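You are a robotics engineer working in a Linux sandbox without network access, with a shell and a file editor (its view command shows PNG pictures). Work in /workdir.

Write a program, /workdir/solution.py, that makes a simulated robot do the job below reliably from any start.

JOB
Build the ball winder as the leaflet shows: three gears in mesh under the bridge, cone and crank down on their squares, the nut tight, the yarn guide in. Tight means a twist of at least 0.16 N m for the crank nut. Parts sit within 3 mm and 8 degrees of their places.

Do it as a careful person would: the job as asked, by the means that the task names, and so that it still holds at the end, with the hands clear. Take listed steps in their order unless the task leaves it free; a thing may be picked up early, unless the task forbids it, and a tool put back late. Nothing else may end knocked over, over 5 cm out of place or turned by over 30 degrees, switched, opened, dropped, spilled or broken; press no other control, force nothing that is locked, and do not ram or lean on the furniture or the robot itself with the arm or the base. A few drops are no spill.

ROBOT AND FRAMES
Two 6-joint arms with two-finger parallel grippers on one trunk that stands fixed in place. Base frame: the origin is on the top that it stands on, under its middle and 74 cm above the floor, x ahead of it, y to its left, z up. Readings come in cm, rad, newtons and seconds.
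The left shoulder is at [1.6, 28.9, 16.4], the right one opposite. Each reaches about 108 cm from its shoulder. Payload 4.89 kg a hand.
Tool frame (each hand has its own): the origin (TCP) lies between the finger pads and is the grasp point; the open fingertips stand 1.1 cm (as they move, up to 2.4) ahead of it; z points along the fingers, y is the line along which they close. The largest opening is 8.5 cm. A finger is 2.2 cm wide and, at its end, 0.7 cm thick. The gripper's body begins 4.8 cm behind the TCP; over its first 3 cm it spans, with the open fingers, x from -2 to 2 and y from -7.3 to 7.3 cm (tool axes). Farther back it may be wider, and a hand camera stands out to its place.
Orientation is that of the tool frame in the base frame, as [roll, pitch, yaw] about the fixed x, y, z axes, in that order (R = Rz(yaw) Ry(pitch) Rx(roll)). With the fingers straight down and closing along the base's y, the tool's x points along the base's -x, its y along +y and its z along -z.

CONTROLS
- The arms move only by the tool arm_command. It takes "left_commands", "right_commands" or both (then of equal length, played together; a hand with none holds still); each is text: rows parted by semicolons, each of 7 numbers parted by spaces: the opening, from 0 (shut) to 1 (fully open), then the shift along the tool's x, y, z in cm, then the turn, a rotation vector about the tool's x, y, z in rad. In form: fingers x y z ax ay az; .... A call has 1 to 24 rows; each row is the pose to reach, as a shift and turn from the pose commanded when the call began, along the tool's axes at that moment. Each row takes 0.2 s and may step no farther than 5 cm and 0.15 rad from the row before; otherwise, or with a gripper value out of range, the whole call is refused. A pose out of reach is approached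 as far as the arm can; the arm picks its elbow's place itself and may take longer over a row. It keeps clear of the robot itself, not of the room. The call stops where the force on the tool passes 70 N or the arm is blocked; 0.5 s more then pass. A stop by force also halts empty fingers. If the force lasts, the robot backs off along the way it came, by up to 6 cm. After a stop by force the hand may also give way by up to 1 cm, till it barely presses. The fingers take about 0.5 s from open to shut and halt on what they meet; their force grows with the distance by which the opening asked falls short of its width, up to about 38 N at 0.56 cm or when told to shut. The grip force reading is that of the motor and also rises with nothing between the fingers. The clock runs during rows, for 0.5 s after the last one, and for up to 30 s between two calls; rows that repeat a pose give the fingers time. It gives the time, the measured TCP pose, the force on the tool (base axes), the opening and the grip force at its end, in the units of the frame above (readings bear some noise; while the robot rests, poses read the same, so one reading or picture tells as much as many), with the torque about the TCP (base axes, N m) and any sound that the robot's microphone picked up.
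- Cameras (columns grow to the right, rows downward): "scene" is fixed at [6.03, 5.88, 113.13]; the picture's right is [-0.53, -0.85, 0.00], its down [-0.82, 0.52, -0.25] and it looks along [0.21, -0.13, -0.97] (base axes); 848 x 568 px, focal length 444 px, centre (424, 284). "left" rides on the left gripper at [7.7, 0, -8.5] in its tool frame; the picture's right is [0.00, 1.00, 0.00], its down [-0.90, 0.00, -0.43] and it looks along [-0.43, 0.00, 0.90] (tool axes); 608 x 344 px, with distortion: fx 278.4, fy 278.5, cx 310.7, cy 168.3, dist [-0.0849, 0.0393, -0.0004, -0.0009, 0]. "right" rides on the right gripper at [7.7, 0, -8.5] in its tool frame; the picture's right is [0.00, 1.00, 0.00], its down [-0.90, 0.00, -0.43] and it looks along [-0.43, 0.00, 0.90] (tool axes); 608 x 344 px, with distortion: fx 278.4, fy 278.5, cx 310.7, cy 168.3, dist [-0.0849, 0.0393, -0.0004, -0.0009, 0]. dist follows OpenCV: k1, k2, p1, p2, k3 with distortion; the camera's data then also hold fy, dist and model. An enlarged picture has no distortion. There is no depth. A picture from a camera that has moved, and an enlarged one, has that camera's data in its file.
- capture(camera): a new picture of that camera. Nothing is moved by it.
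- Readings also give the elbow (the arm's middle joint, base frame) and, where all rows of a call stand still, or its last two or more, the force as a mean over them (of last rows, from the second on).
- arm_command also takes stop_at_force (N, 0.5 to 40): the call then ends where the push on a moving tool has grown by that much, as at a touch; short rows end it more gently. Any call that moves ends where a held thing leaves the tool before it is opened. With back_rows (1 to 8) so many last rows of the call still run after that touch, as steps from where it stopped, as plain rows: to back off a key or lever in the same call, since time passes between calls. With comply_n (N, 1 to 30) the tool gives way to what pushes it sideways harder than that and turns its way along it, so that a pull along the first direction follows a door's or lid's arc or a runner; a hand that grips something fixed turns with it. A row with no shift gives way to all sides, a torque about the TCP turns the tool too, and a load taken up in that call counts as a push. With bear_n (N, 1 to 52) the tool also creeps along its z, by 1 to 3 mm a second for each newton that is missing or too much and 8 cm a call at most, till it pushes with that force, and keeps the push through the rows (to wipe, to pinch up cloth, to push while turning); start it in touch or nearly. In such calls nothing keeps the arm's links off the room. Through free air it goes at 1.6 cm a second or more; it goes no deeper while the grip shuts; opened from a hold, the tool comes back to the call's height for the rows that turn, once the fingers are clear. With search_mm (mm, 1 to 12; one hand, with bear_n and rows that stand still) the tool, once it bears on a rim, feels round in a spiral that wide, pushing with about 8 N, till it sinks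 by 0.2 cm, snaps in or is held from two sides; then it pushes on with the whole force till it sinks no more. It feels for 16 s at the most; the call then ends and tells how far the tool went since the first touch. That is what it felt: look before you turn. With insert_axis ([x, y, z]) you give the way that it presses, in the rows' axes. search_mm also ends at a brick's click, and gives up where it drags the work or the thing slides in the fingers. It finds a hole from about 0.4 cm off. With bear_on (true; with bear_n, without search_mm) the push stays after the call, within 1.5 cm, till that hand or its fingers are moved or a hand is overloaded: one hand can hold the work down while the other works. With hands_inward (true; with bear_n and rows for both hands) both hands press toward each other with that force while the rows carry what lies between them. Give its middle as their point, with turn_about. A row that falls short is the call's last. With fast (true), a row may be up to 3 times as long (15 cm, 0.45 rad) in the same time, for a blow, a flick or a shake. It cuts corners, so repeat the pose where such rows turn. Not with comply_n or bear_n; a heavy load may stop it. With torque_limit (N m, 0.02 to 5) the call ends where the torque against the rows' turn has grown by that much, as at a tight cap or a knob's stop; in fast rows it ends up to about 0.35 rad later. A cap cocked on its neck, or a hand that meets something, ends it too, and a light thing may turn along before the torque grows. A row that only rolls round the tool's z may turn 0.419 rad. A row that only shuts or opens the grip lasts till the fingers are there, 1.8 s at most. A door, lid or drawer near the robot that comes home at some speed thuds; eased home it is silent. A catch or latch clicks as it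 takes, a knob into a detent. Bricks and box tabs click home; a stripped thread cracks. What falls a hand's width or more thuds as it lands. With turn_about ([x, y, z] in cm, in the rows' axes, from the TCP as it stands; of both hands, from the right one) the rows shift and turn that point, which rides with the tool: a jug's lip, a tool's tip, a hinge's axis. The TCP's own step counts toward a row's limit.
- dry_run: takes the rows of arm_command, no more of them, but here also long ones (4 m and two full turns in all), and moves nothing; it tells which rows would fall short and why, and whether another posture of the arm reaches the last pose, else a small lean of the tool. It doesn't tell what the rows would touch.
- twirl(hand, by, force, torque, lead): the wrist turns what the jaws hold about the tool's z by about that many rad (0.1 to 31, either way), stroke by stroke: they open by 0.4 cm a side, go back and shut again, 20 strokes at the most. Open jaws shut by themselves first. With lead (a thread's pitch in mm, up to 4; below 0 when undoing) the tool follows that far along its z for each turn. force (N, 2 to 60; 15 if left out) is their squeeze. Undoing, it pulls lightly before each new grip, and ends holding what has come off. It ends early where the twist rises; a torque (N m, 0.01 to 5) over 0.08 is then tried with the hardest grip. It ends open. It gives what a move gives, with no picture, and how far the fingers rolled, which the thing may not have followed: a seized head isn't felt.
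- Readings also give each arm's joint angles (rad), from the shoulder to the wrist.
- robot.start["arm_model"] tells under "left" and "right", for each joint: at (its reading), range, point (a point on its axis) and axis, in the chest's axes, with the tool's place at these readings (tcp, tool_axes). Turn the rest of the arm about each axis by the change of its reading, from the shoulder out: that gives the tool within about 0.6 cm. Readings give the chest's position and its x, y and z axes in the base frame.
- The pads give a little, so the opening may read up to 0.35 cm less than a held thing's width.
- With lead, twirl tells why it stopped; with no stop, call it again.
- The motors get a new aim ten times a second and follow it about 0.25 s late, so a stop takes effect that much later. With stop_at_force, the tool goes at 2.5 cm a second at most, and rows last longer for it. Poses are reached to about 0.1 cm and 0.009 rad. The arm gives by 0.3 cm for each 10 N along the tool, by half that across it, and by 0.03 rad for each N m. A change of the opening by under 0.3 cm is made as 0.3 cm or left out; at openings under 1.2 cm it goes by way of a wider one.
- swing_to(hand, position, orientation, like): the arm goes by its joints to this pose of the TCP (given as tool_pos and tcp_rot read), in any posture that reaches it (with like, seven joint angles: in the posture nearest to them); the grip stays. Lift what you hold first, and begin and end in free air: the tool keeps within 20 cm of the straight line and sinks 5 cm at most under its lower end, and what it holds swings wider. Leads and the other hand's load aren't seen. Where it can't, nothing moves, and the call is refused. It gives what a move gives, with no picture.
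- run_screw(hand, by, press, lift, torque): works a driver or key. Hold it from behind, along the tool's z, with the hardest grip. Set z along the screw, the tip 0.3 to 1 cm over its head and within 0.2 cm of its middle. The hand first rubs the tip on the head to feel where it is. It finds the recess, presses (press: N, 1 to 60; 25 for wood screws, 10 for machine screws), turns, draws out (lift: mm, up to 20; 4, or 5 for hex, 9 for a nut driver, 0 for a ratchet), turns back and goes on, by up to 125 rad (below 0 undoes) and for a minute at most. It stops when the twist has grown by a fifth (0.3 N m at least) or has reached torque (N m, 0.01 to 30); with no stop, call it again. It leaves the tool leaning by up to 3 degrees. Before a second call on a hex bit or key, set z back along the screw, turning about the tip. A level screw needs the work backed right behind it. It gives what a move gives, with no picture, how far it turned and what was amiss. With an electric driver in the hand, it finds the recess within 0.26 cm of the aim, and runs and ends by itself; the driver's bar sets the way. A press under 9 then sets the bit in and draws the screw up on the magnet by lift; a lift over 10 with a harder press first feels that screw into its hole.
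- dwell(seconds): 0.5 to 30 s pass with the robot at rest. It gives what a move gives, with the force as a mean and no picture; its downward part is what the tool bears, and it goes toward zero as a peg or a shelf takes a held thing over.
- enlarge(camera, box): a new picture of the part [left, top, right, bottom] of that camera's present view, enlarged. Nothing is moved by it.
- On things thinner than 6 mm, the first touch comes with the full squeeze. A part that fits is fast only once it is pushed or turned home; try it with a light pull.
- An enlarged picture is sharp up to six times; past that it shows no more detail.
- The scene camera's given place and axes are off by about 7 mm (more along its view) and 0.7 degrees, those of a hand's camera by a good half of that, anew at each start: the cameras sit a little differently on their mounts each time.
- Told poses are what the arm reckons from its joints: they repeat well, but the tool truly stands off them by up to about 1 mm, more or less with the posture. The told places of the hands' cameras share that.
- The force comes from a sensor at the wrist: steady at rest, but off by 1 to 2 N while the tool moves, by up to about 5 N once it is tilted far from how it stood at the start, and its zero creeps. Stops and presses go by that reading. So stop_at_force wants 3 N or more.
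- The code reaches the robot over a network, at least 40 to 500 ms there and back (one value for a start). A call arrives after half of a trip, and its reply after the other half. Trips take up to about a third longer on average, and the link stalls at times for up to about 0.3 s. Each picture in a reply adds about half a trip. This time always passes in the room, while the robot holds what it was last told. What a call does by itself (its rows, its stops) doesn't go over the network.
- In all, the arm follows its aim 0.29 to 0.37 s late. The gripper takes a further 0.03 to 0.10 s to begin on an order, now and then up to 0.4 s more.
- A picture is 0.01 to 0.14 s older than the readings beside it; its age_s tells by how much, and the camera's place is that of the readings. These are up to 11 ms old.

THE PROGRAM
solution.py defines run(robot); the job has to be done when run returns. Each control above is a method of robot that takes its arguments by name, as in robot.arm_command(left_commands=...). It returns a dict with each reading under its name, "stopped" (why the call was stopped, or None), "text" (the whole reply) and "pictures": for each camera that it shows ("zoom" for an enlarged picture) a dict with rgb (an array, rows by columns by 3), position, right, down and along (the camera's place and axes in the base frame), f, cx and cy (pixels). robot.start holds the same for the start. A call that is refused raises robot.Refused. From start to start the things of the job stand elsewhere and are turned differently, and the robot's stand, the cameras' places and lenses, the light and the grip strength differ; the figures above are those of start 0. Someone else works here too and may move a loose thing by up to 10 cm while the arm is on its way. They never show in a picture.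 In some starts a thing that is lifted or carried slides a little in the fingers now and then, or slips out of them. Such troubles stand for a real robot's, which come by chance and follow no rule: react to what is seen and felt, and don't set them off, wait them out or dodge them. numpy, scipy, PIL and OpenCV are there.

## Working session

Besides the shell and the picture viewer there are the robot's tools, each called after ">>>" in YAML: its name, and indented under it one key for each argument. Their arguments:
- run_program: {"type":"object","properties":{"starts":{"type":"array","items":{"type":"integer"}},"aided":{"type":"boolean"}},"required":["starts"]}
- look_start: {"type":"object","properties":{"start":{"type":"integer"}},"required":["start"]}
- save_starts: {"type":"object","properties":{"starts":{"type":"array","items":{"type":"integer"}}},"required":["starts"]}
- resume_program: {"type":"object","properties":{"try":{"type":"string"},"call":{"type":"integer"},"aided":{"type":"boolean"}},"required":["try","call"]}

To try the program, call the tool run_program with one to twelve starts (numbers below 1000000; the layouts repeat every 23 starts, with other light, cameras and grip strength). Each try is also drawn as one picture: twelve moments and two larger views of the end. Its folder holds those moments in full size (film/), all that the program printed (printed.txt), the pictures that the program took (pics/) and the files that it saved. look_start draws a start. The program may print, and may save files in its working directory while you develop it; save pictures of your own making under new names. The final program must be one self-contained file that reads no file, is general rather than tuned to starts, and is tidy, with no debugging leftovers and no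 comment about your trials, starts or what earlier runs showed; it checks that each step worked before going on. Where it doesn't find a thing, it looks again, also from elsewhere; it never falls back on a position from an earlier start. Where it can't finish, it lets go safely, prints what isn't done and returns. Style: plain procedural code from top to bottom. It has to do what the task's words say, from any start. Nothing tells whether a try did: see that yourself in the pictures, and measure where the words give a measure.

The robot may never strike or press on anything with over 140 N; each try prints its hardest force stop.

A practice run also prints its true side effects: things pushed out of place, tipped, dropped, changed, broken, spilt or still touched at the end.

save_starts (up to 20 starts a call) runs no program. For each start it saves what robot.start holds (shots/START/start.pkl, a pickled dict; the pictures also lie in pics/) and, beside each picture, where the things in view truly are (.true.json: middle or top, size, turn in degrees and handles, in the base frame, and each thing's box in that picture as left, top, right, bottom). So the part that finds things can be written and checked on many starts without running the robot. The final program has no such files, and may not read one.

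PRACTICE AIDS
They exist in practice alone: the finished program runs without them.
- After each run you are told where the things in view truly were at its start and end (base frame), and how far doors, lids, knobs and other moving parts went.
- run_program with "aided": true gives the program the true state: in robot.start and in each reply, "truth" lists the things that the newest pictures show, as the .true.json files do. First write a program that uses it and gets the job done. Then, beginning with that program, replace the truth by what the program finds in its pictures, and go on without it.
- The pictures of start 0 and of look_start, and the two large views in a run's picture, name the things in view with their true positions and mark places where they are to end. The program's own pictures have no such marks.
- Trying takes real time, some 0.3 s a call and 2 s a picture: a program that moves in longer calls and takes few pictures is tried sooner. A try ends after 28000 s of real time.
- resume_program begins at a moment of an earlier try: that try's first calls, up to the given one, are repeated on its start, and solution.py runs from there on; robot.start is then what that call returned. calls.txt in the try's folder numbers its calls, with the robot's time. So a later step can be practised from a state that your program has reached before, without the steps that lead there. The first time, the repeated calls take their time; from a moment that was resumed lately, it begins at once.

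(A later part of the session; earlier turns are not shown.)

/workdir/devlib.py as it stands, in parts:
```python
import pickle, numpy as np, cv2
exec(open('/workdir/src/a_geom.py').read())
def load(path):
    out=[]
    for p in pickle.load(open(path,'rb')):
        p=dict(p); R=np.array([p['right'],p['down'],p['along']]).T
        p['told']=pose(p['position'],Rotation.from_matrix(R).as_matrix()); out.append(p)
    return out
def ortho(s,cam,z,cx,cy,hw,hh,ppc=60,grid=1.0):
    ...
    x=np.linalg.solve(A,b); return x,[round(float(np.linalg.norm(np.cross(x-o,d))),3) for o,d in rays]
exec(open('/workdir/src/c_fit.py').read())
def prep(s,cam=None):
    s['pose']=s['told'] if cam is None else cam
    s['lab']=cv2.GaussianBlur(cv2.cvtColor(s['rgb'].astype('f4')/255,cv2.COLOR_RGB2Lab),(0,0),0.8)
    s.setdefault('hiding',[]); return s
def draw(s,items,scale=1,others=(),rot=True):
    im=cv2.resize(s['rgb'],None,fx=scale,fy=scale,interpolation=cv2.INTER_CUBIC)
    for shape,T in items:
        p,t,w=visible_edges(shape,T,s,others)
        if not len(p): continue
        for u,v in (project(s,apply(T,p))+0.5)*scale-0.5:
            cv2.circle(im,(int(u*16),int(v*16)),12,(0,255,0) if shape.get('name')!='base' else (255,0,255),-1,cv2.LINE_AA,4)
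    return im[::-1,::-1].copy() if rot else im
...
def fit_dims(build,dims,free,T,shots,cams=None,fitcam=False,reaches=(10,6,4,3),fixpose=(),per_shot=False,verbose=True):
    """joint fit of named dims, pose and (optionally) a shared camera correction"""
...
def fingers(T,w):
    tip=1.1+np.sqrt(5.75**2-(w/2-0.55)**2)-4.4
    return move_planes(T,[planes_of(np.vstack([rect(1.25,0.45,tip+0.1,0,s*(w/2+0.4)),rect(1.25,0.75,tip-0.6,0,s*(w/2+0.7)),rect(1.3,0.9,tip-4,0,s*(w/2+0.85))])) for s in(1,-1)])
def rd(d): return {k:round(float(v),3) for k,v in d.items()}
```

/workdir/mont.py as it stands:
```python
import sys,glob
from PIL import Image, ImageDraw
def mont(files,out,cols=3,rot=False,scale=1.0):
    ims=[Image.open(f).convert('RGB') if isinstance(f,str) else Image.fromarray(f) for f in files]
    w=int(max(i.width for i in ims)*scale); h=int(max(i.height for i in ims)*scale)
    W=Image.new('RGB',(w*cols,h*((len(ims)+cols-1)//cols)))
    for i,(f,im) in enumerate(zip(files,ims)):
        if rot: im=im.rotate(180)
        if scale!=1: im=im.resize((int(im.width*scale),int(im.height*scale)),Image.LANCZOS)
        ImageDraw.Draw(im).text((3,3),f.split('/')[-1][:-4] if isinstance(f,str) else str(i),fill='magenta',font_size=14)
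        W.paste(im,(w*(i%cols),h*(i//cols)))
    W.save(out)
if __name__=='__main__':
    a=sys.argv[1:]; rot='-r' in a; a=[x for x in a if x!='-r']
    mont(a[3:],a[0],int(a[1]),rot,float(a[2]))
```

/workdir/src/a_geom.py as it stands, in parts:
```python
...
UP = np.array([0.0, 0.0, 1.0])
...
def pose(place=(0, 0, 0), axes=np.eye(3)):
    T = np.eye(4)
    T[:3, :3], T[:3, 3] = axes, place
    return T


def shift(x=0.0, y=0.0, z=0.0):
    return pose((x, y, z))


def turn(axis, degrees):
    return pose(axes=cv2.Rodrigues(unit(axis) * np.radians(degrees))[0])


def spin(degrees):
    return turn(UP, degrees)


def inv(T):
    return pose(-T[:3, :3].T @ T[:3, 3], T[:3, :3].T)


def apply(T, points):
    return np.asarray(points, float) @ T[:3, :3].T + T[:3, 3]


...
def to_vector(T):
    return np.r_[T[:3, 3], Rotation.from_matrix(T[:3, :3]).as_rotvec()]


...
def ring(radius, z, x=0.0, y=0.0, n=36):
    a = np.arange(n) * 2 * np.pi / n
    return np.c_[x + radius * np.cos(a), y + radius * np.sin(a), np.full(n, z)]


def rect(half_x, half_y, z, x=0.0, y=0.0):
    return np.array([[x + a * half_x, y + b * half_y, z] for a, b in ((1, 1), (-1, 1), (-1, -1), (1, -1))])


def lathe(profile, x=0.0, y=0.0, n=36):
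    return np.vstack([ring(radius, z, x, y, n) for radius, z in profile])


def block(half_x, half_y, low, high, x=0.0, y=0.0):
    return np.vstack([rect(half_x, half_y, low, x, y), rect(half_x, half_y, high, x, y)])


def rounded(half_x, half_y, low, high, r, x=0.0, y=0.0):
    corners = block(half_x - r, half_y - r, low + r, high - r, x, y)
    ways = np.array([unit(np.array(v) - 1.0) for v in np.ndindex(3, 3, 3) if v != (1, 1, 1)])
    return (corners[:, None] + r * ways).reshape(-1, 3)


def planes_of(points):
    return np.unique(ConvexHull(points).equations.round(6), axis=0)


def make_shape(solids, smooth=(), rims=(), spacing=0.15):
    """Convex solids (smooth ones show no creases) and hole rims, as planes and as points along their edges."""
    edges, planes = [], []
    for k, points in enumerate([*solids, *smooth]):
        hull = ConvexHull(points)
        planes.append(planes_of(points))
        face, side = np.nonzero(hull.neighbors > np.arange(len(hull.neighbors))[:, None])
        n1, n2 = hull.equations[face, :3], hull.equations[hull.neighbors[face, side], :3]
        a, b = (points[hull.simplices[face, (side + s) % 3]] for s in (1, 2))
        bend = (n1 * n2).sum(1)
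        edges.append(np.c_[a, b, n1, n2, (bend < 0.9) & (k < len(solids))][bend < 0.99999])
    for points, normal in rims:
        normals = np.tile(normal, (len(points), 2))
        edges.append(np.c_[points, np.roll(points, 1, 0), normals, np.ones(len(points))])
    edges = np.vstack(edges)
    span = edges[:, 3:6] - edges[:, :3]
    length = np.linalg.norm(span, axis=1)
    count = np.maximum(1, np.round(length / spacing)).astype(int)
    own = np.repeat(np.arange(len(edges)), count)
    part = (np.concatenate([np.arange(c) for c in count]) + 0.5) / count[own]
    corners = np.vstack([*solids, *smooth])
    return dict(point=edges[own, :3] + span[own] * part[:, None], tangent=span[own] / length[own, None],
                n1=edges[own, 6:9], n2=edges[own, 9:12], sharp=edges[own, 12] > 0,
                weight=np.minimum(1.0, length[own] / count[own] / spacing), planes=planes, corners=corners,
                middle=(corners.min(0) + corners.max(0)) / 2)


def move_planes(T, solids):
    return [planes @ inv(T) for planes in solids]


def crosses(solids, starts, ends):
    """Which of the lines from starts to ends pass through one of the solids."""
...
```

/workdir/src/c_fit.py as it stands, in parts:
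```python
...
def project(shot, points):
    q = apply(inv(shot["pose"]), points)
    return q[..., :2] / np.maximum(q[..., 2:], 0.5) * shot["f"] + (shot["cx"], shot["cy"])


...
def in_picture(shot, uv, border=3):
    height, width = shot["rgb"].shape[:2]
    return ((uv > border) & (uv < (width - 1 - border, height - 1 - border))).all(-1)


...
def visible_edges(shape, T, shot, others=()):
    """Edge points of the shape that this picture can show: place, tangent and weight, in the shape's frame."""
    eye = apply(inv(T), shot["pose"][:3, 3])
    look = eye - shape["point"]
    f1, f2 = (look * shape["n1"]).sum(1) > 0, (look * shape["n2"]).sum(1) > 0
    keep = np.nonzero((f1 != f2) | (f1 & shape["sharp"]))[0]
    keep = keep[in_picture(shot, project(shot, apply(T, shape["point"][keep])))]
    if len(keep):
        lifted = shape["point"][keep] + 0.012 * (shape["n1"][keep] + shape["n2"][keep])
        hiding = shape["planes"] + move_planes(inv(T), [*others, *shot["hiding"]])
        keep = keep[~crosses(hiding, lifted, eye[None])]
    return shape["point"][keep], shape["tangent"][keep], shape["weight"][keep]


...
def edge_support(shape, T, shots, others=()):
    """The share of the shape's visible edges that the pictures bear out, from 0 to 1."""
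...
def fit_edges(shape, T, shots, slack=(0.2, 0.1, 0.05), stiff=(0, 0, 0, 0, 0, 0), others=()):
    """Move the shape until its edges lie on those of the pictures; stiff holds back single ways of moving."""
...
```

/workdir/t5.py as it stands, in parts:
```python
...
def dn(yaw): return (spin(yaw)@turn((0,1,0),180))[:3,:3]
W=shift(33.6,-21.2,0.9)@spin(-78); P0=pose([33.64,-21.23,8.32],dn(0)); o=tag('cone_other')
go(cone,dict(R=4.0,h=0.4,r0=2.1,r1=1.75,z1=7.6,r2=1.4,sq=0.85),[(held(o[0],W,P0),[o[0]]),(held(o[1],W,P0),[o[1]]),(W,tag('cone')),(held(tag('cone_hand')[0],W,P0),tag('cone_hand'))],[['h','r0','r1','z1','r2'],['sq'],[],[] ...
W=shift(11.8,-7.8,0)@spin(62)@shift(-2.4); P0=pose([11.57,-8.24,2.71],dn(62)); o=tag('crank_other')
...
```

View /workdir/v/a.png

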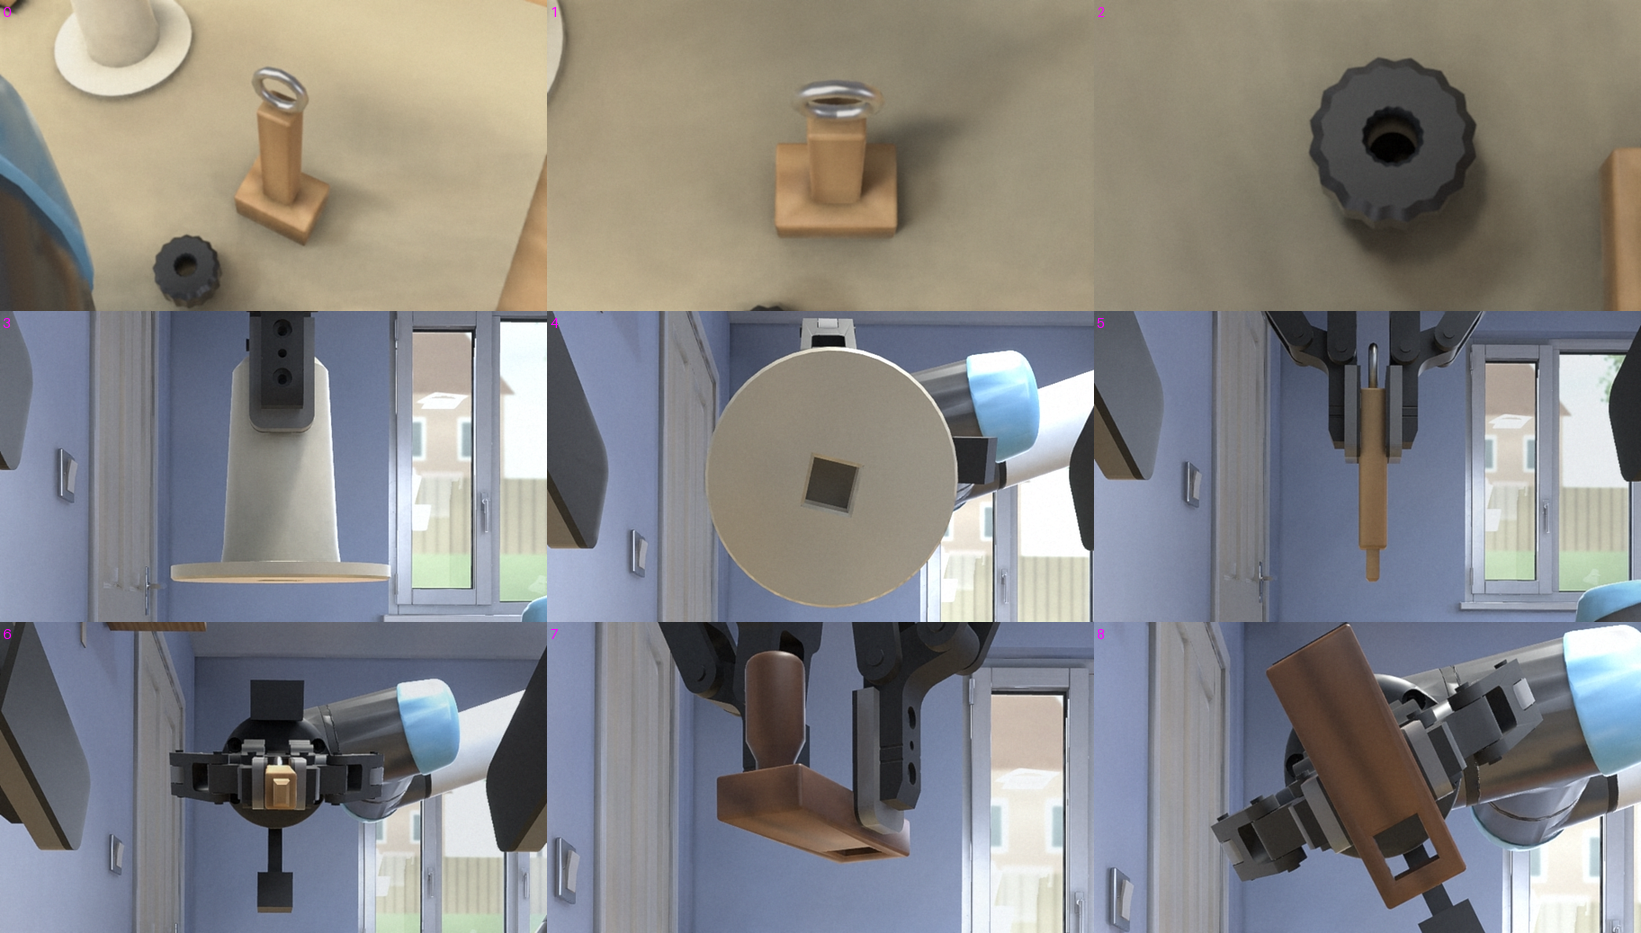

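```bash
cd /workdir && cat > t6.py <<'E'
from devlib import *
cal=pickle.load(open('cal1.pkl','rb'))
S=[prep(s) for s in load('runs/005_start1/shots.pkl')+load('runs/007_start1/shots.pkl')]
for s in S:
    s['told']=s['told']@cal[s['hand']][2]; s['pose']=s['told']; s['hiding']=fingers(pose(s['P'],s['R']),s['width'])
    if 'other' in s: s['hiding']+=fingers(pose(*s['other'][:2]),s['other'][2])
def sees(X): return [i for i,s in enumerate(S) if 'other' not in s and in_picture(s,project(s,np.array(X,float)),30)]
print('strip',sees([18.7,-24,1.5]),'rest',sees([34.2,-8,1.5]),sees([34.2,4,1.5]))
ims=[]
def box(d): return make_shape([],[rounded(d['a'],d['b'],0,d['h'],0.08)])
B=[S[14],S[15]]
d,T,_=fit_dims(box,dict(a=1.2,b=1.7,h=1.8),['a','b','h'],shift(28.7,-34,0.9),B,fixpose=(2,3,4),reaches=(14,10,6,4),verbose=False); print('stand',rd(d),to_vector(T).round(3))
ims+=[draw(s,[(box(d),T)]) for s in B]
def bridge(d):
    rims=[]
    for y,r in ((d['yR'],d['rs']),(d['yP'],d['rs']),(d['yS'],d['rb']),(d['yL'],d['rb'])):
        rims+=[(ring(r+d['ch'],d['h'],0,y),UP),(ring(r,d['h']-d['ch'],0,y),UP)]
    sh=make_shape([],[rounded(d['W'],d['L'],0,d['h'],d['r'])],[(p+[0,0,0],n) for p,n in rims[::2]],spacing=0.2); return sh
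for i in (8,9): ims.append(S[i]['rgb'][::-1,::-1].copy())
for i in sees([18.7,-24,1.5])[:2]: ims.append(ortho(S[i],S[i]['pose'],1.7,18.7,-24,7,4,43))
mont(ims,'v/a.png',2)
E
python3 t6.py
```

```text
strip [46] rest [8, 23, 24, 25, 27, 29, 30, 33, 36, 43, 46] [1, 9, 23, 24, 27, 30, 31, 33, 34, 36, 49]
stand {'a': 1.295, 'b': 1.797, 'h': 1.822} [ 28.682 -33.999   0.9    -0.     -0.      0.   ]
```

View /workdir/v/a.png

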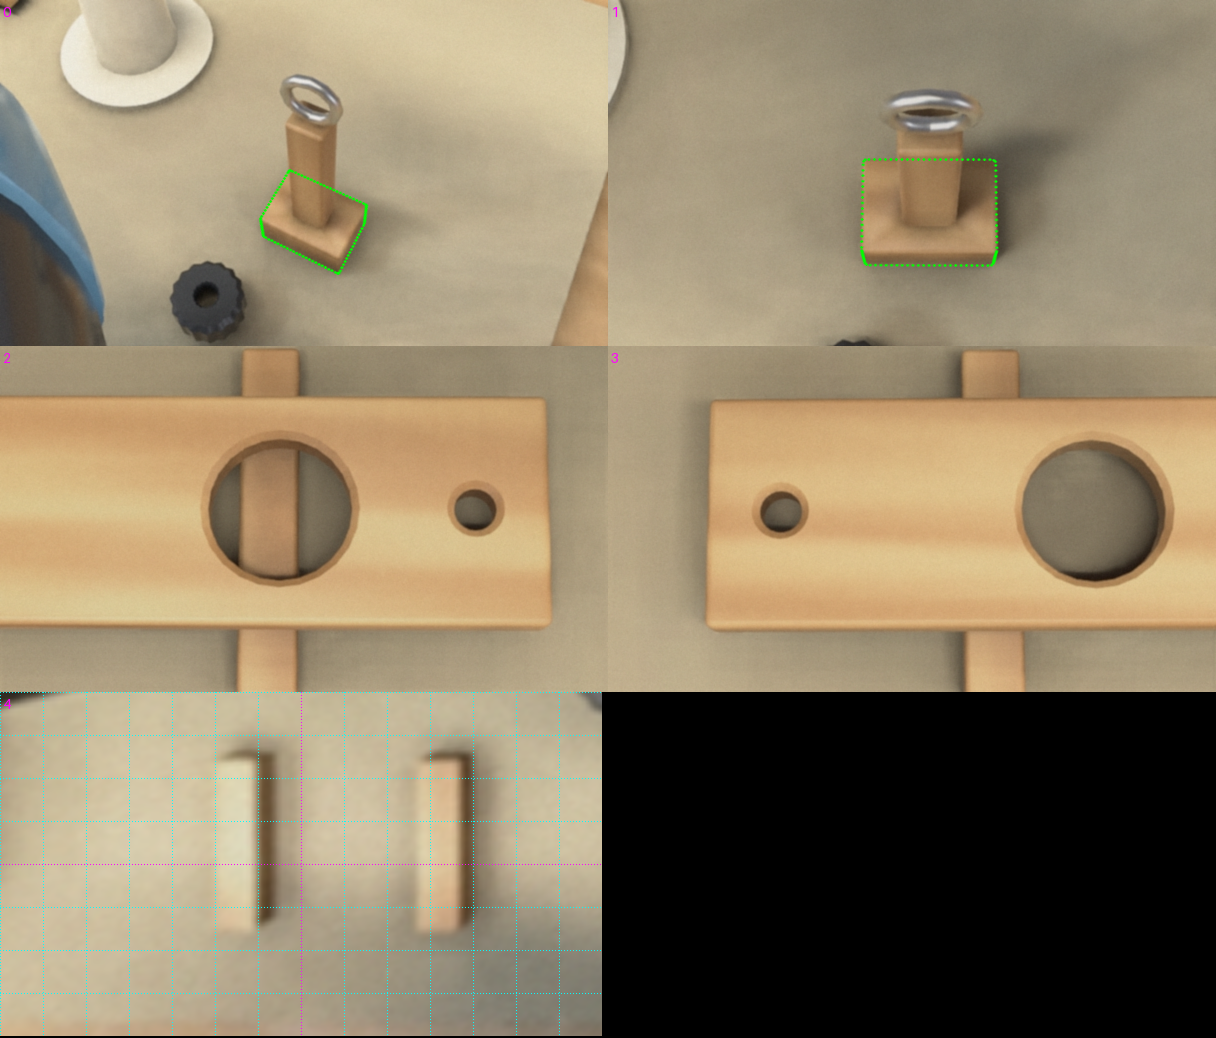

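```bash
cd /workdir && python3 - <<'E'
s=open('src/a_geom.py').read()
old=s[s.index("def make_shape"):s.index("def move_planes")]
new='''def make_shape(solids, smooth=(), rims=(), bulk=None, spacing=0.15):
    """A thing made of convex solids (smooth ones show no creases) and the rims of holes (points, normal, depth).

    Points along its edges are matched to pictures; its bulk is a plainer outline that hides and hinders others."""
    edges = []
    for k, points in enumerate([*solids, *smooth]):
        hull = ConvexHull(points)
        face, side = np.nonzero(hull.neighbors > np.arange(len(hull.neighbors))[:, None])
        n1, n2 = hull.equations[face, :3], hull.equations[hull.neighbors[face, side], :3]
        a, b = (points[hull.simplices[face, (side + s) % 3]] for s in (1, 2))
        bend = (n1 * n2).sum(1)
        edges.append(np.c_[a, b, n1, n2, (bend < 0.9) & (k < len(solids)), 0 * bend][bend < 0.99999])
    for points, normal, depth in rims:
        edges.append(np.c_[points, np.roll(points, 1, 0), np.tile((*normal, *normal, 1, depth), (len(points), 1))])
    edges = np.vstack(edges)
    span = edges[:, 3:6] - edges[:, :3]
    length = np.linalg.norm(span, axis=1)
    count = np.maximum(1, np.round(length / spacing)).astype(int)
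    own = np.repeat(np.arange(len(edges)), count)
    part = (np.concatenate([np.arange(c) for c in count]) + 0.5) / count[own]
    point, n1, n2 = edges[own, :3] + span[own] * part[:, None], edges[own, 6:9], edges[own, 9:12]
    corners = np.vstack([*solids, *smooth])
    low, high = corners.min(0), corners.max(0)
    return dict(point=point, tangent=span[own] / length[own, None], n1=n1, n2=n2, sharp=edges[own, 12] > 0,
                weight=np.minimum(1.0, length[own] / count[own] / spacing),
                lifted=point + (0.012 + edges[own, 13:] / 2) * (n1 + n2),
                planes=[planes_of(p) for p in [*solids, *smooth]], corners=corners[ConvexHull(corners).vertices],
                bulk=[planes_of(p) for p in bulk or [*solids, *smooth]], skin=thinned(point, 0.4),
                middle=(low + high) / 2, size=np.linalg.norm(high - low))


'''
s=s.replace(old,new)
s=s.replace('''def make_shape(''','''def thinned(points, spacing):
    return points[np.unique(np.round(points / spacing), axis=0, return_index=True)[1]]


def make_shape(''',1)
open('src/a_geom.py','w').write(s)
s=open('src/c_fit.py').read()
s=s.replace('''        lifted = shape["point"][keep] + 0.012 * (shape["n1"][keep] + shape["n2"][keep])
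''','').replace("crosses(hiding, lifted, eye[None])",'crosses(hiding, shape["lifted"][keep], eye[None])')
open('src/c_fit.py','w').write(s)
E
cat > t7.py <<'E'
from devlib import *
cal=pickle.load(open('cal1.pkl','rb'))
S=[prep(s) for s in load('runs/005_start1/shots.pkl')+load('runs/007_start1/shots.pkl')]
for s in S:
    s['told']=s['told']@cal[s['hand']][2]; s['pose']=s['told']; s['hiding']=fingers(pose(s['P'],s['R']),s['width'])
    if 'other' in s: s['hiding']+=fingers(pose(*s['other'][:2]),s['other'][2])
ims=[]
def bridge(d):
    rims=[]
    for y,r in ((d['yR'],d['rs']),(d['yP'],d['rs']),(d['yS'],d['rb']),(d['yL'],d['rb'])):
        rims+=[(ring(r+d['ch'],d['h'],0,y),UP,0),(ring(r,d['h']-d['cd'],0,y),UP,0.16)]
    return make_shape([],[rounded(d['W'],d['L'],0,d['h'],d['r'])],rims,spacing=0.2)
tag=lambda t,h=None:[s for s in S if s['tag']==t and h in(None,s['hand'])]
B=tag('bridge')+[tag('cal','right')[i] for i in (1,3,4)]
d=dict(W=1.9,L=10.65,h=0.9,r=0.1,yR=-9.48,yP=9.48,yS=-6.29,yL=4.37,rs=0.34,rb=1.17,ch=0.12,cd=0.14)
T=fit_edges(bridge(d),shift(34.2,-2.97,1.7),B,slack=(0.1,0.05,0.04))
d,T,_=fit_dims(bridge,d,['W','L','yR','yP','yS','yL','rs','rb','ch','cd'],T,B,reaches=(4,3,3),per_shot=True); print(rd(d),to_vector(T).round(3))
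ims+=[draw(s,[(bridge(d),T)]) for s in B[:2]]
def cone(d):
    return make_shape([lathe([(d['R'],0),(d['R'],d['h'])],n=48),lathe([(d['r0'],d['h']-0.02),(d['r1'],d['z1']),(d['r2'],8.0)],n=48)],rims=[(rect(d['sq'],d['sq'],0),-UP,0),(rect(d['si'],d['si'],d['sd']),-UP,0.2)],spacing=0.2)
def held(s,world,P0):
    H=pose(*s['other'][:2]) if 'other' in s else pose(s['P'],s['R'])
    return H@inv(P0)@world
def dn(yaw): return (spin(yaw)@turn((0,1,0),180))[:3,:3]
W=shift(33.6,-21.2,0.9)@spin(-78); P0=pose([33.64,-21.23,8.32],dn(0)); o=tag('cone_other')
d=dict(R=4.0,h=0.4,r0=2.145,r1=1.75,z1=7.6,r2=1.4,sq=0.85,si=0.73,sd=0.15)
for rep in range(2):
  for T,B,free in ((held(o[0],W,P0),[o[0]],['h','r0','r1','z1','r2']),(held(o[1],W,P0),[o[1]],['sq','si']),(W,tag('cone'),['r2','r1','z1']),(held(tag('cone_hand')[0],W,P0),tag('cone_hand'),[])):
    T0=T;T=fit_edges(cone(d),T,B,slack=(0.25,0.15,0.1))
    d,T,_=fit_dims(cone,d,free,T,B,reaches=(6,4,3),verbose=False,per_shot=len(B)>1); print(rd(d),to_vector(inv(T0)@T).round(3),round(edge_support(cone(d),T,B),2))
    if rep: ims+=[draw(s,[(cone(d),T)]) for s in B]
mont(ims,'v/a.png',3,scale=0.9)
E
python3 t7.py
```

```text
4 rms 0.491 sup 0.63
3 rms 0.345 sup 0.642
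3 rms 0.344 sup 0.641
{'W': 1.886, 'L': 10.658, 'h': 0.9, 'r': 0.1, 'yR': -9.468, 'yP': 9.471, 'yS': -6.283, 'yL': 4.354, 'rs': 0.342, 'rb': 1.176, 'ch': 0.121, 'cd': 0.143} [34.152 -2.96   1.836 -0.002  0.017 -0.001]
{'R': 4.0, 'h': 0.306, 'r0': 2.145, 'r1': 1.69, 'z1': 7.271, 'r2': 0.895, 'sq': 0.85, 'si': 0.73, 'sd': 0.15} [-0.214  0.052  0.342 -0.021 -0.112 -0.161] 0.65
{'R': 4.0, 'h': 0.306, 'r0': 2.145, 'r1': 1.69, 'z1': 7.271, 'r2': 0.895, 'sq': 0.828, 'si': 0.721, 'sd': 0.15} [ 0.02  -0.001  0.088  0.011 -0.073  0.003] 0.63
{'R': 4.0, 'h': 0.306, 'r0': 2.145, 'r1': 1.743, 'z1': 7.419, 'r2': 1.228, 'sq': 0.828, 'si': 0.721, 'sd': 0.15} [-0.014 -0.1    0.387  0.002 -0.001  0.006] 0.54
{'R': 4.0, 'h': 0.306, 'r0': 2.145, 'r1': 1.743, 'z1': 7.419, 'r2': 1.228, 'sq': 0.828, 'si': 0.721, 'sd': 0.15} [ 0.035 -0.154  0.419 -0.007 -0.007 -0.003] 0.59
{'R': 4.0, 'h': 0.161, 'r0': 2.206, 'r1': 1.748, 'z1': 7.666, 'r2': 1.398, 'sq': 0.828, 'si': 0.721, 'sd': 0.15} [ 0.273 -0.058  0.158 -0.011 -0.053 -0.145] 0.76
{'R': 4.0, 'h': 0.161, 'r0': 2.206, 'r1': 1.748, 'z1': 7.666, 'r2': 1.398, 'sq': 0.795, 'si': 0.726, 'sd': 0.15} [-0.002 -0.029  0.079 -0.018 -0.055  0.003] 0.6
{'R': 4.0, 'h': 0.161, 'r0': 2.206, 'r1': 1.728, 'z1': 7.356, 'r2': 1.377, 'sq': 0.795, 'si': 0.726, 'sd': 0.15} [-0.013 -0.085  0.527  0.002 -0.001  0.013] 0.57
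{'R': 4.0, 'h': 0.161, 'r0': 2.206, 'r1': 1.728, 'z1': 7.356, 'r2': 1.377, 'sq': 0.795, 'si': 0.726, 'sd': 0.15} [ 0.036 -0.134  0.449  0.016 -0.011 -0.123] 0.57
```

View /workdir/v/a.png

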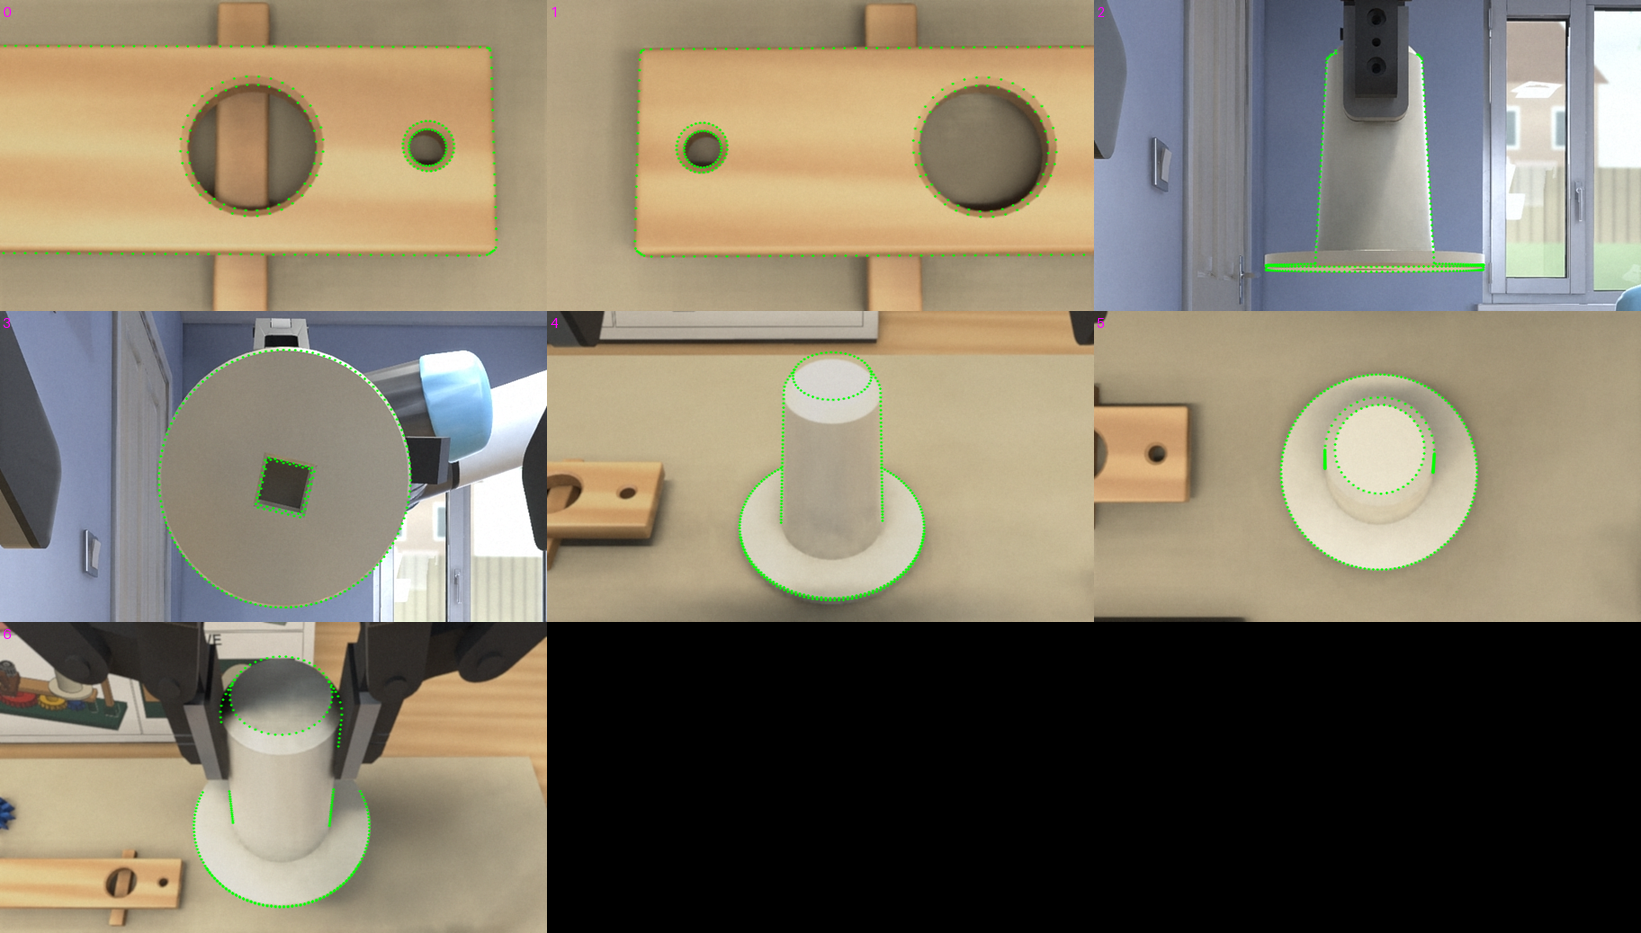

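```bash
cd /workdir && python3 - <<'E'
s=open('t7.py').read()
s=s[:s.index("T=fit_edges(bridge(d)")]+'''
T=fit_edges(bridge(d),shift(34.2,-2.97,1.7),B,slack=(0.1,0.05,0.04),stiff=(0,0,1e5,1e6,1e6,0))
d,T,_=fit_dims(bridge,d,['W','L','yR','yP','yS','yL','rs','rb','ch','cd','h'],T,B,reaches=(4,3,3),fixpose=(2,3,4)); print(rd(d),to_vector(T).round(3))
print('free',to_vector(fit_edges(bridge(d),T,B,slack=(0.1,0.05,0.04))).round(3))
def cone(d):
    return make_shape([lathe([(d['R'],0),(d['R'],d['h'])],n=48),lathe([(d['r0'],d['h']-0.02),(d['r1'],d['z1']),(d['r2'],d['z2'])],n=48)],rims=[(rect(d['sq'],d['sq'],0),-UP,0),(rect(d['si'],d['si'],d['sd']),-UP,0.2),(ring(d['r0']+0.02,d['h'],n=48),UP,0),(ring(d['r1']+0.01,d['z1'],n=48),UP,0)],spacing=0.2)
def held(s,world,P0):
    H=pose(*s['other'][:2]) if 'other' in s else pose(s['P'],s['R'])
    return H@inv(P0)@world
def dn(yaw): return (spin(yaw)@turn((0,1,0),180))[:3,:3]
W=shift(33.6,-21.2,0.9)@spin(-78); P0=pose([33.64,-21.23,8.32],dn(0)); o=tag('cone_other')
d=dict(R=4.0,h=0.4,r0=2.15,r1=1.75,z1=7.6,r2=1.4,z2=8.0,sq=0.83,si=0.72,sd=0.15)
B=tag('cone'); d,W,_=fit_dims(cone,d,['h','r0','r1','z1','r2','z2'],W,B,reaches=(8,6,4,3),fixpose=(2,3,4,5),verbose=False); print(rd(d),to_vector(W).round(3),edge_support(cone(d),W,B))
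ims+=[draw(s,[(cone(d),W)]) for s in B]
for B in ([o[0]],[o[1]],tag('cone_hand')):
    T0=held(B[0],W,P0); T=fit_edges(cone(d),T0,B,slack=(0.15,0.1,0.05)); print(to_vector(inv(T0)@T).round(3),round(edge_support(cone(d),T,B),2))
    ims+=[draw(s,[(cone(d),T)]) for s in B]
mont(ims,'v/a.png',3,scale=0.9)
'''
exec(s)
E
```

```text
4 rms 0.628 sup 0.546
3 rms 0.462 sup 0.495
3 rms 0.448 sup 0.523
{'W': 1.848, 'L': 10.643, 'h': 1.04, 'r': 0.1, 'yR': -9.451, 'yP': 9.463, 'yS': -6.264, 'yL': 4.349, 'rs': 0.343, 'rb': 1.176, 'ch': 0.122, 'cd': 0.191} [34.174 -2.938  1.7    0.     0.     0.001]
free [34.178 -2.938  1.726  0.004 -0.016  0.002]
{'R': 4.0, 'h': 0.549, 'r0': 2.13, 'r1': 1.756, 'z1': 7.68, 'r2': 1.415, 'z2': 8.095, 'sq': 0.83, 'si': 0.72, 'sd': 0.15} [ 33.552 -21.2     0.9     0.      0.     -1.361] 0.4949553158089476
[-0.072  0.066  0.1   -0.007 -0.017 -0.018] 0.64
[ 0.032  0.036  0.084  0.003 -0.075  0.002] 0.63
[ 0.05  -0.097  0.094 -0.013 -0.006 -0.005] 0.55
```

View /workdir/v/a.png

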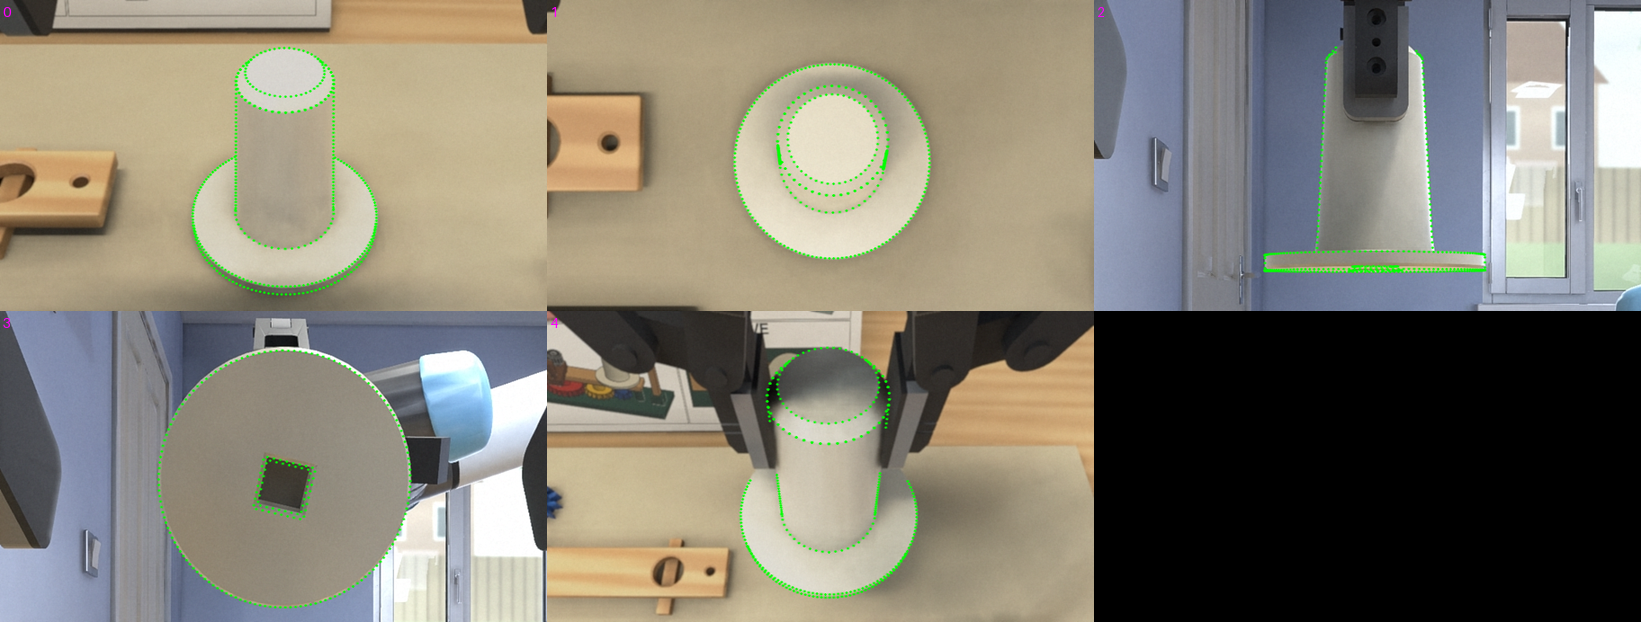

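```bash
cd /workdir && cat > src/b_parts.py <<'E'
# ---------------------------------------------------------------- the kit

BOARD_TOP = 0.9
AXLES = dict(large=6.22, idler=-0.16, small=-4.44)
TEETH = dict(large=24, idler=18, small=10)
DOWELS = (-7.62, 11.32)
SOCKET = -11.23
STAND = (-2.0, -31.0)


def board_shape():
    rests = [rounded(2.9, 0.5, 0.7, 1.7, 0.08, 3.5, y) for y in (-6.0, 6.0)]
    strips = [rounded(2.0, 0.5, 0.7, 1.7, 0.08, -11.5, y) for y in (-19.5, -24.2)]
    return make_shape([], [block(16, 41, 0, BOARD_TOP), rounded(1.3, 1.8, 0.7, 2.7, 0.08, *STAND), *rests, *strips],
                      spacing=0.4)


def base_shape():
    pins = [(y, 0.9, 2.4, 0.4, top) for y, top in zip(AXLES.values(), (8.5, 4.8, 7.0))]
    pins += [(y, 0.8, 5.0, 0.3, 5.9) for y in DOWELS]
    solids, bulk = [], [block(4.79, 13.0, BOARD_TOP, 2.1), block(1.2, 1.2, 2.0, 3.97, 0, SOCKET)]
    for y, foot, shoulder, radius, top in pins:
        solids += [lathe([(foot, 2.05), (foot, shoulder)], 0, y),
                   lathe([(radius, shoulder - 0.03), (radius, top - 0.16), (radius - 0.12, top)], 0, y, 24)]
        bulk += [lathe([(foot, 2.05), (foot, shoulder)], 0, y, 12), lathe([(radius, 2.05), (radius, top)], 0, y, 8)]
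    smooth = [rounded(4.79, 13.0, BOARD_TOP, 2.1, 0.1), rounded(1.2, 1.2, 1.5, 3.97, 0.1, 0, SOCKET)]
    return make_shape(solids, smooth, [(rect(0.5, 0.31, 3.97, 0, SOCKET), UP, 0)], bulk)


def gear_shape(teeth, hub, top):
    root, tip = 0.15 * teeth - 0.35, 0.15 * teeth + 0.27
    flank = [(root - 0.06, 0.24), (root + 0.25, 0.215), (tip, 0.07)]
    tooth = np.array([(x, s * y, z) for x, y in flank for s in (1, -1) for z in (0.16, 0.84)]
                     + [(x, s * 0.075, z) for x in (root - 0.06, tip - 0.03) for s in (1, -1) for z in (0, 1)])
    solids = [lathe([(root, 0), (root, 1)], n=48), lathe([(1.1, 0.95), (1.1, hub - 0.1), (1.0, hub)])]
    solids += [apply(spin(360 * k / teeth), tooth) for k in range(teeth)]
    bulk = [lathe([(tip, 0), (tip, 1)], n=20), lathe([(1.1, 0), (1.1, hub)], n=12)]
    if top > hub:
        solids.append(np.vstack([block(0.7, 0.7, hub - 0.05, top - 0.155), rect(0.58, 0.58, top)]))
        bulk.append(solids[-1])
    return make_shape(solids, [], [(ring(0.42, top, n=24), UP, 0)], bulk, 0.12)


def bridge_shape():
    holes = [(-9.47, 0.34), (9.47, 0.34), (-6.28, 1.18), (4.36, 1.18)]
    rims = [(ring(r + more, z, 0, y), UP, 0.9 - z) for y, r in holes for more, z in ((0.12, 0.9), (0, 0.76))]
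    return make_shape([], [rounded(1.89, 10.66, 0, 0.9, 0.1)], rims, spacing=0.2)


def crank_shape():
    knob = lathe([(0.33, 1.18), (0.81, 2.2), (0.81, 4.2), (0.62, 4.4)], 5.04, 0, 24)
    rims = [(rect(0.78, 0.78, 1.2), UP, 0), (rect(0.82, 0.82, 0), -UP, 0)]
    return make_shape([], [rounded(3.7, 1.3, 0, 1.2, 0.1, 2.35), knob], rims)


def nut_shape():
    knurl = lathe([(1.28, 0.5), (1.4, 0.62), (1.4, 1.78), (1.28, 1.9)], n=32)
    rims = [(ring(0.5, 1.9, n=16), UP, 0), (ring(0.5, 0, n=16), -UP, 0)]
    return make_shape([], [knurl, lathe([(0.9, 0), (0.9, 0.52)], n=24)], rims, spacing=0.1)


def cone_shape():
    outline = [[(4.0, 0), (4.0, 0.5)], [(2.14, 0.48), (1.75, 7.6), (1.41, 8.0)]]
    rims = [(ring(2.16, 0.5), UP, 0), (ring(1.76, 7.6), UP, 0)]
    rims += [(rect(0.83, 0.83, 0), -UP, 0), (rect(0.72, 0.72, 0.15), -UP, 0.15)]
    return make_shape([lathe(p, n=48) for p in outline], [], rims, [lathe(p, n=16) for p in outline], 0.2)


def guide_shape():
    wire = ring(0.19, 0, 0.9, 0, 8)[:, [0, 2, 1]]
    bead = np.vstack([wire, apply(spin(30), wire)])
    eye = [apply(shift(0, 0, 9.35) @ turn((1, 0, 0), 90) @ spin(30 * k), bead) for k in range(12)]
    post = [rounded(0.69, 0.6, 1.43, 8.37, 0.08), np.vstack([rect(0.4, 0.18, 0), block(0.49, 0.28, 0.1, 1.45)])]
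    return make_shape([], post + eye, bulk=post + [np.vstack(eye)])


SHAPES = dict(board=board_shape(), base=base_shape(), large=gear_shape(24, 3.6, 4.8), idler=gear_shape(18, 2.4, 2.4),
              small=gear_shape(10, 3.6, 4.8), bridge=bridge_shape(), crank=crank_shape(), nut=nut_shape(),
              cone=cone_shape(), guide=guide_shape())
STEPS = ("large", "idler", "small", "bridge", "crank", "nut", "cone", "guide")


E
cat > dev.py <<'E'
import pickle,glob,time,sys,json,os
for f in sorted(glob.glob('/workdir/src/*.py')): exec(compile(open(f).read(),f,'exec'))
from mont import mont
np.set_printoptions(suppress=True,linewidth=170,precision=3)
def draw(s,items,scale=1,others=(),rot=True):
    im=cv2.resize(s['rgb'],None,fx=scale,fy=scale,interpolation=cv2.INTER_CUBIC)
    for name,T in items:
        p,t,w=visible_edges(SHAPES[name],T,s,others)
        if not len(p): continue
        for u,v in (project(s,apply(T,p))+0.5)*scale-0.5:
            cv2.circle(im,(int(u*16),int(v*16)),10,(0,255,0) if name not in('base','board') else (255,0,255),-1,cv2.LINE_AA,4)
    return im[::-1,::-1].copy() if rot else im
NAMES={"winder project board":'board',"winder base":'base',"gear bridge":'bridge',"large gear":'large',"idler gear":'idler',"small gear":'small',"winding cone":'cone',"winder crank":'crank',"crank nut":'nut',"yarn guide":'guide'}
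def truth_of(L,upto=None):
    T={}
    for n,kw,o in L[:upto]:
        if isinstance(o,dict) and o.get('truth'):
            t=o['truth']; t=t['things'] if isinstance(t,dict) else t
            for x in t:
                if x['name'] in NAMES: T[NAMES[x['name']]]=x
    return T
E
python3 - <<'E'
exec(open('/workdir/dev.py').read())
for k,s in SHAPES.items(): print(k,len(s['point']),len(s['skin']),sum(len(p) for p in s['planes']),sum(len(p) for p in s['bulk']),len(s['corners']))
# ortho views around mast and robot bases
ims=[]
for st in (0,6,21,12):
    L=pickle.load(open(f'runs/009_start{st}/log.pkl','rb'))
    P=[o['pictures']['zoom'] for n,kw,o in L if n=='enlarge']
    for p in P[2:]:
        cam=pose(p['position'],np.array([p['right'],p['down'],p['along']]).T)
        ys=np.arange(55,-55,-0.125); xs=np.arange(18,-4,-0.125); Y,X=np.meshgrid(ys,xs)
        q=apply(inv(cam),np.stack([X,Y,0*X],-1))
        im=cv2.remap(p['rgb'],(p['cx']+p['f']*q[...,0]/q[...,2]).astype('f4'),(p['cy']+p['f']*q[...,1]/q[...,2]).astype('f4'),cv2.INTER_CUBIC)
        for c,r in (((6,42),7.6),((6,-42),7.6),((0,0),7)):
            for a in np.arange(0,6.28,0.1):
                cv2.circle(im,(int((55-c[1]-r*np.sin(a))*8),int((18-c[0]-r*np.cos(a))*8)),1,(0,255,0),-1)
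        ims.append(im)
mont(ims,'v/a.png',2)
print(truth_of(L)['crank'])
E
```

```text
board 2636 1328 396 396 14
base 8434 1089 596 132 117
large 5160 596 662 46 200
idler 3720 402 520 36 180
small 2996 362 354 46 100
bridge 1920 577 78 78 56
crank 1680 265 152 152 87
nut 1176 164 124 124 120
cone 2604 880 148 52 192
guide 1418 137 208 138 59
{'name': 'winder crank', 'centre': [22.7, -41.0, 2.5], 'size': [7.4, 2.6, 4.4], 'yaw': -175.0, 'tilt': 24, 'foot_top_z': [0.0, 5.1]}
```

View /workdir/v/a.png

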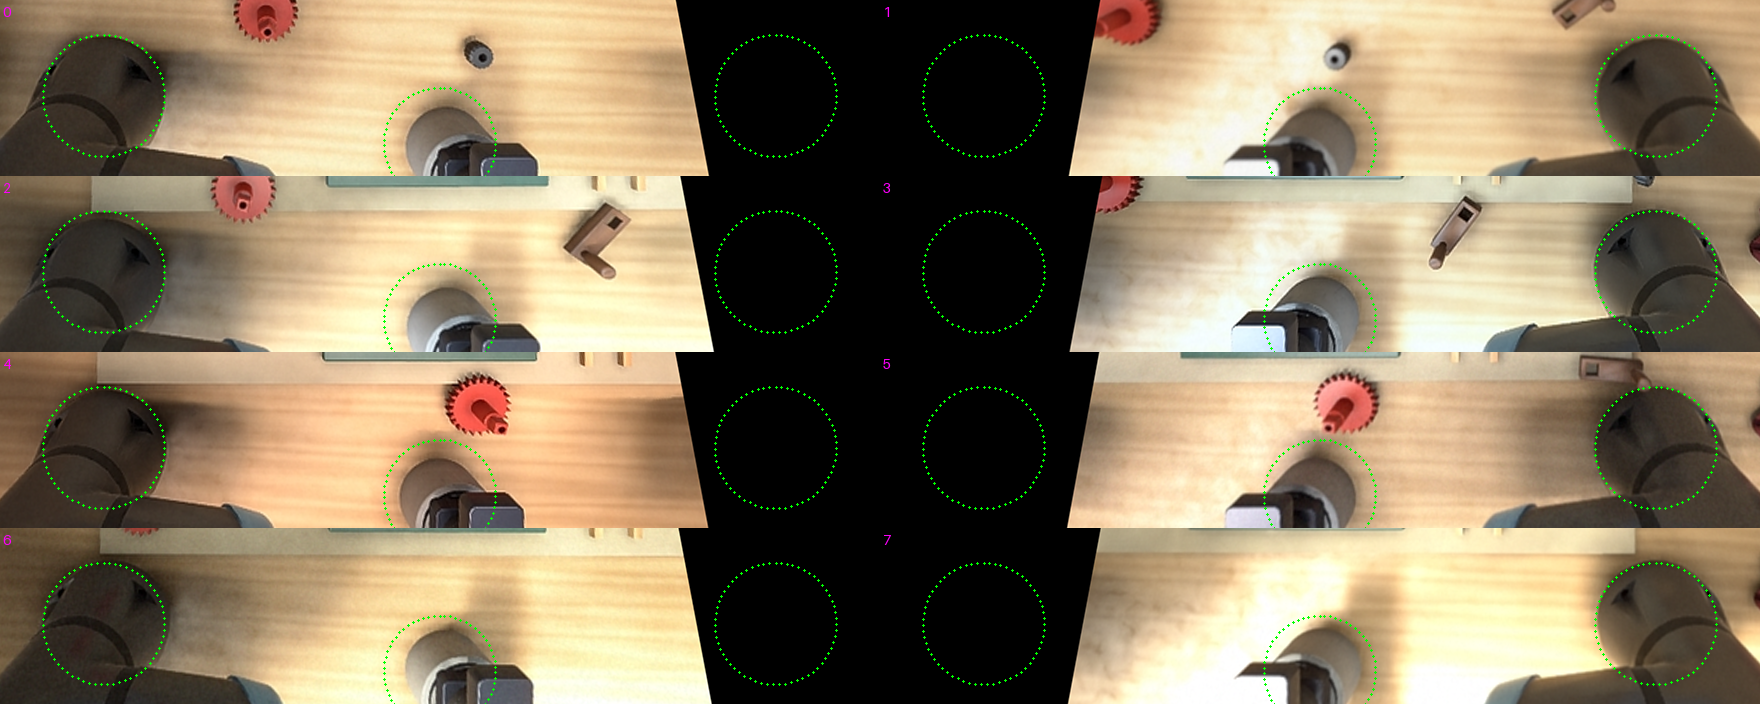

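```bash
cd /workdir && cat > t8.py <<'E'
exec(open('/workdir/dev.py').read())
def mk(p):
    s=dict(p); s['pose']=pose(p['position'],Rotation.from_matrix(np.array([p['right'],p['down'],p['along']]).T).as_matrix()); return s
rows={}
tiles={}
for st in (0,2,3,4,6,8,10,12,14,17,19,21):
    L=pickle.load(open(f'runs/009_start{st}/log.pkl','rb')); T=truth_of(L)
    for f in glob.glob(f'shots/{st}/pics/*.true.json'):
        for x in json.load(open(f))['things']:
            if x['name'] in NAMES: T.setdefault(NAMES[x['name']],x)
    P=[mk(o['pictures']['zoom']) for n,kw,o in L if n=='enlarge'][2:]
    for s in P:
        lab=cv2.cvtColor(s['rgb'].astype('f4')/255,cv2.COLOR_RGB2Lab)
        for k in ('nut','crank','guide','cone','small'):
            uv=project(s,np.array(T[k]['centre']))
            if in_picture(s,uv,30) and (s['pose'][1,3]<0)==(k!='small'):
                u,v=uv.astype(int); tiles.setdefault(k,[]).append(cv2.resize(s['rgb'][v-30:v+30,u-30:u+30][::-1,::-1],None,fx=2.3,fy=2.3,interpolation=cv2.INTER_CUBIC))
ims=[]
for k in tiles: ims+=(tiles[k]+[0*tiles[k][0]]*12)[:12]
mont(ims,'v/a.png',12)
E
python3 t8.py
```

```text
(no output)
```

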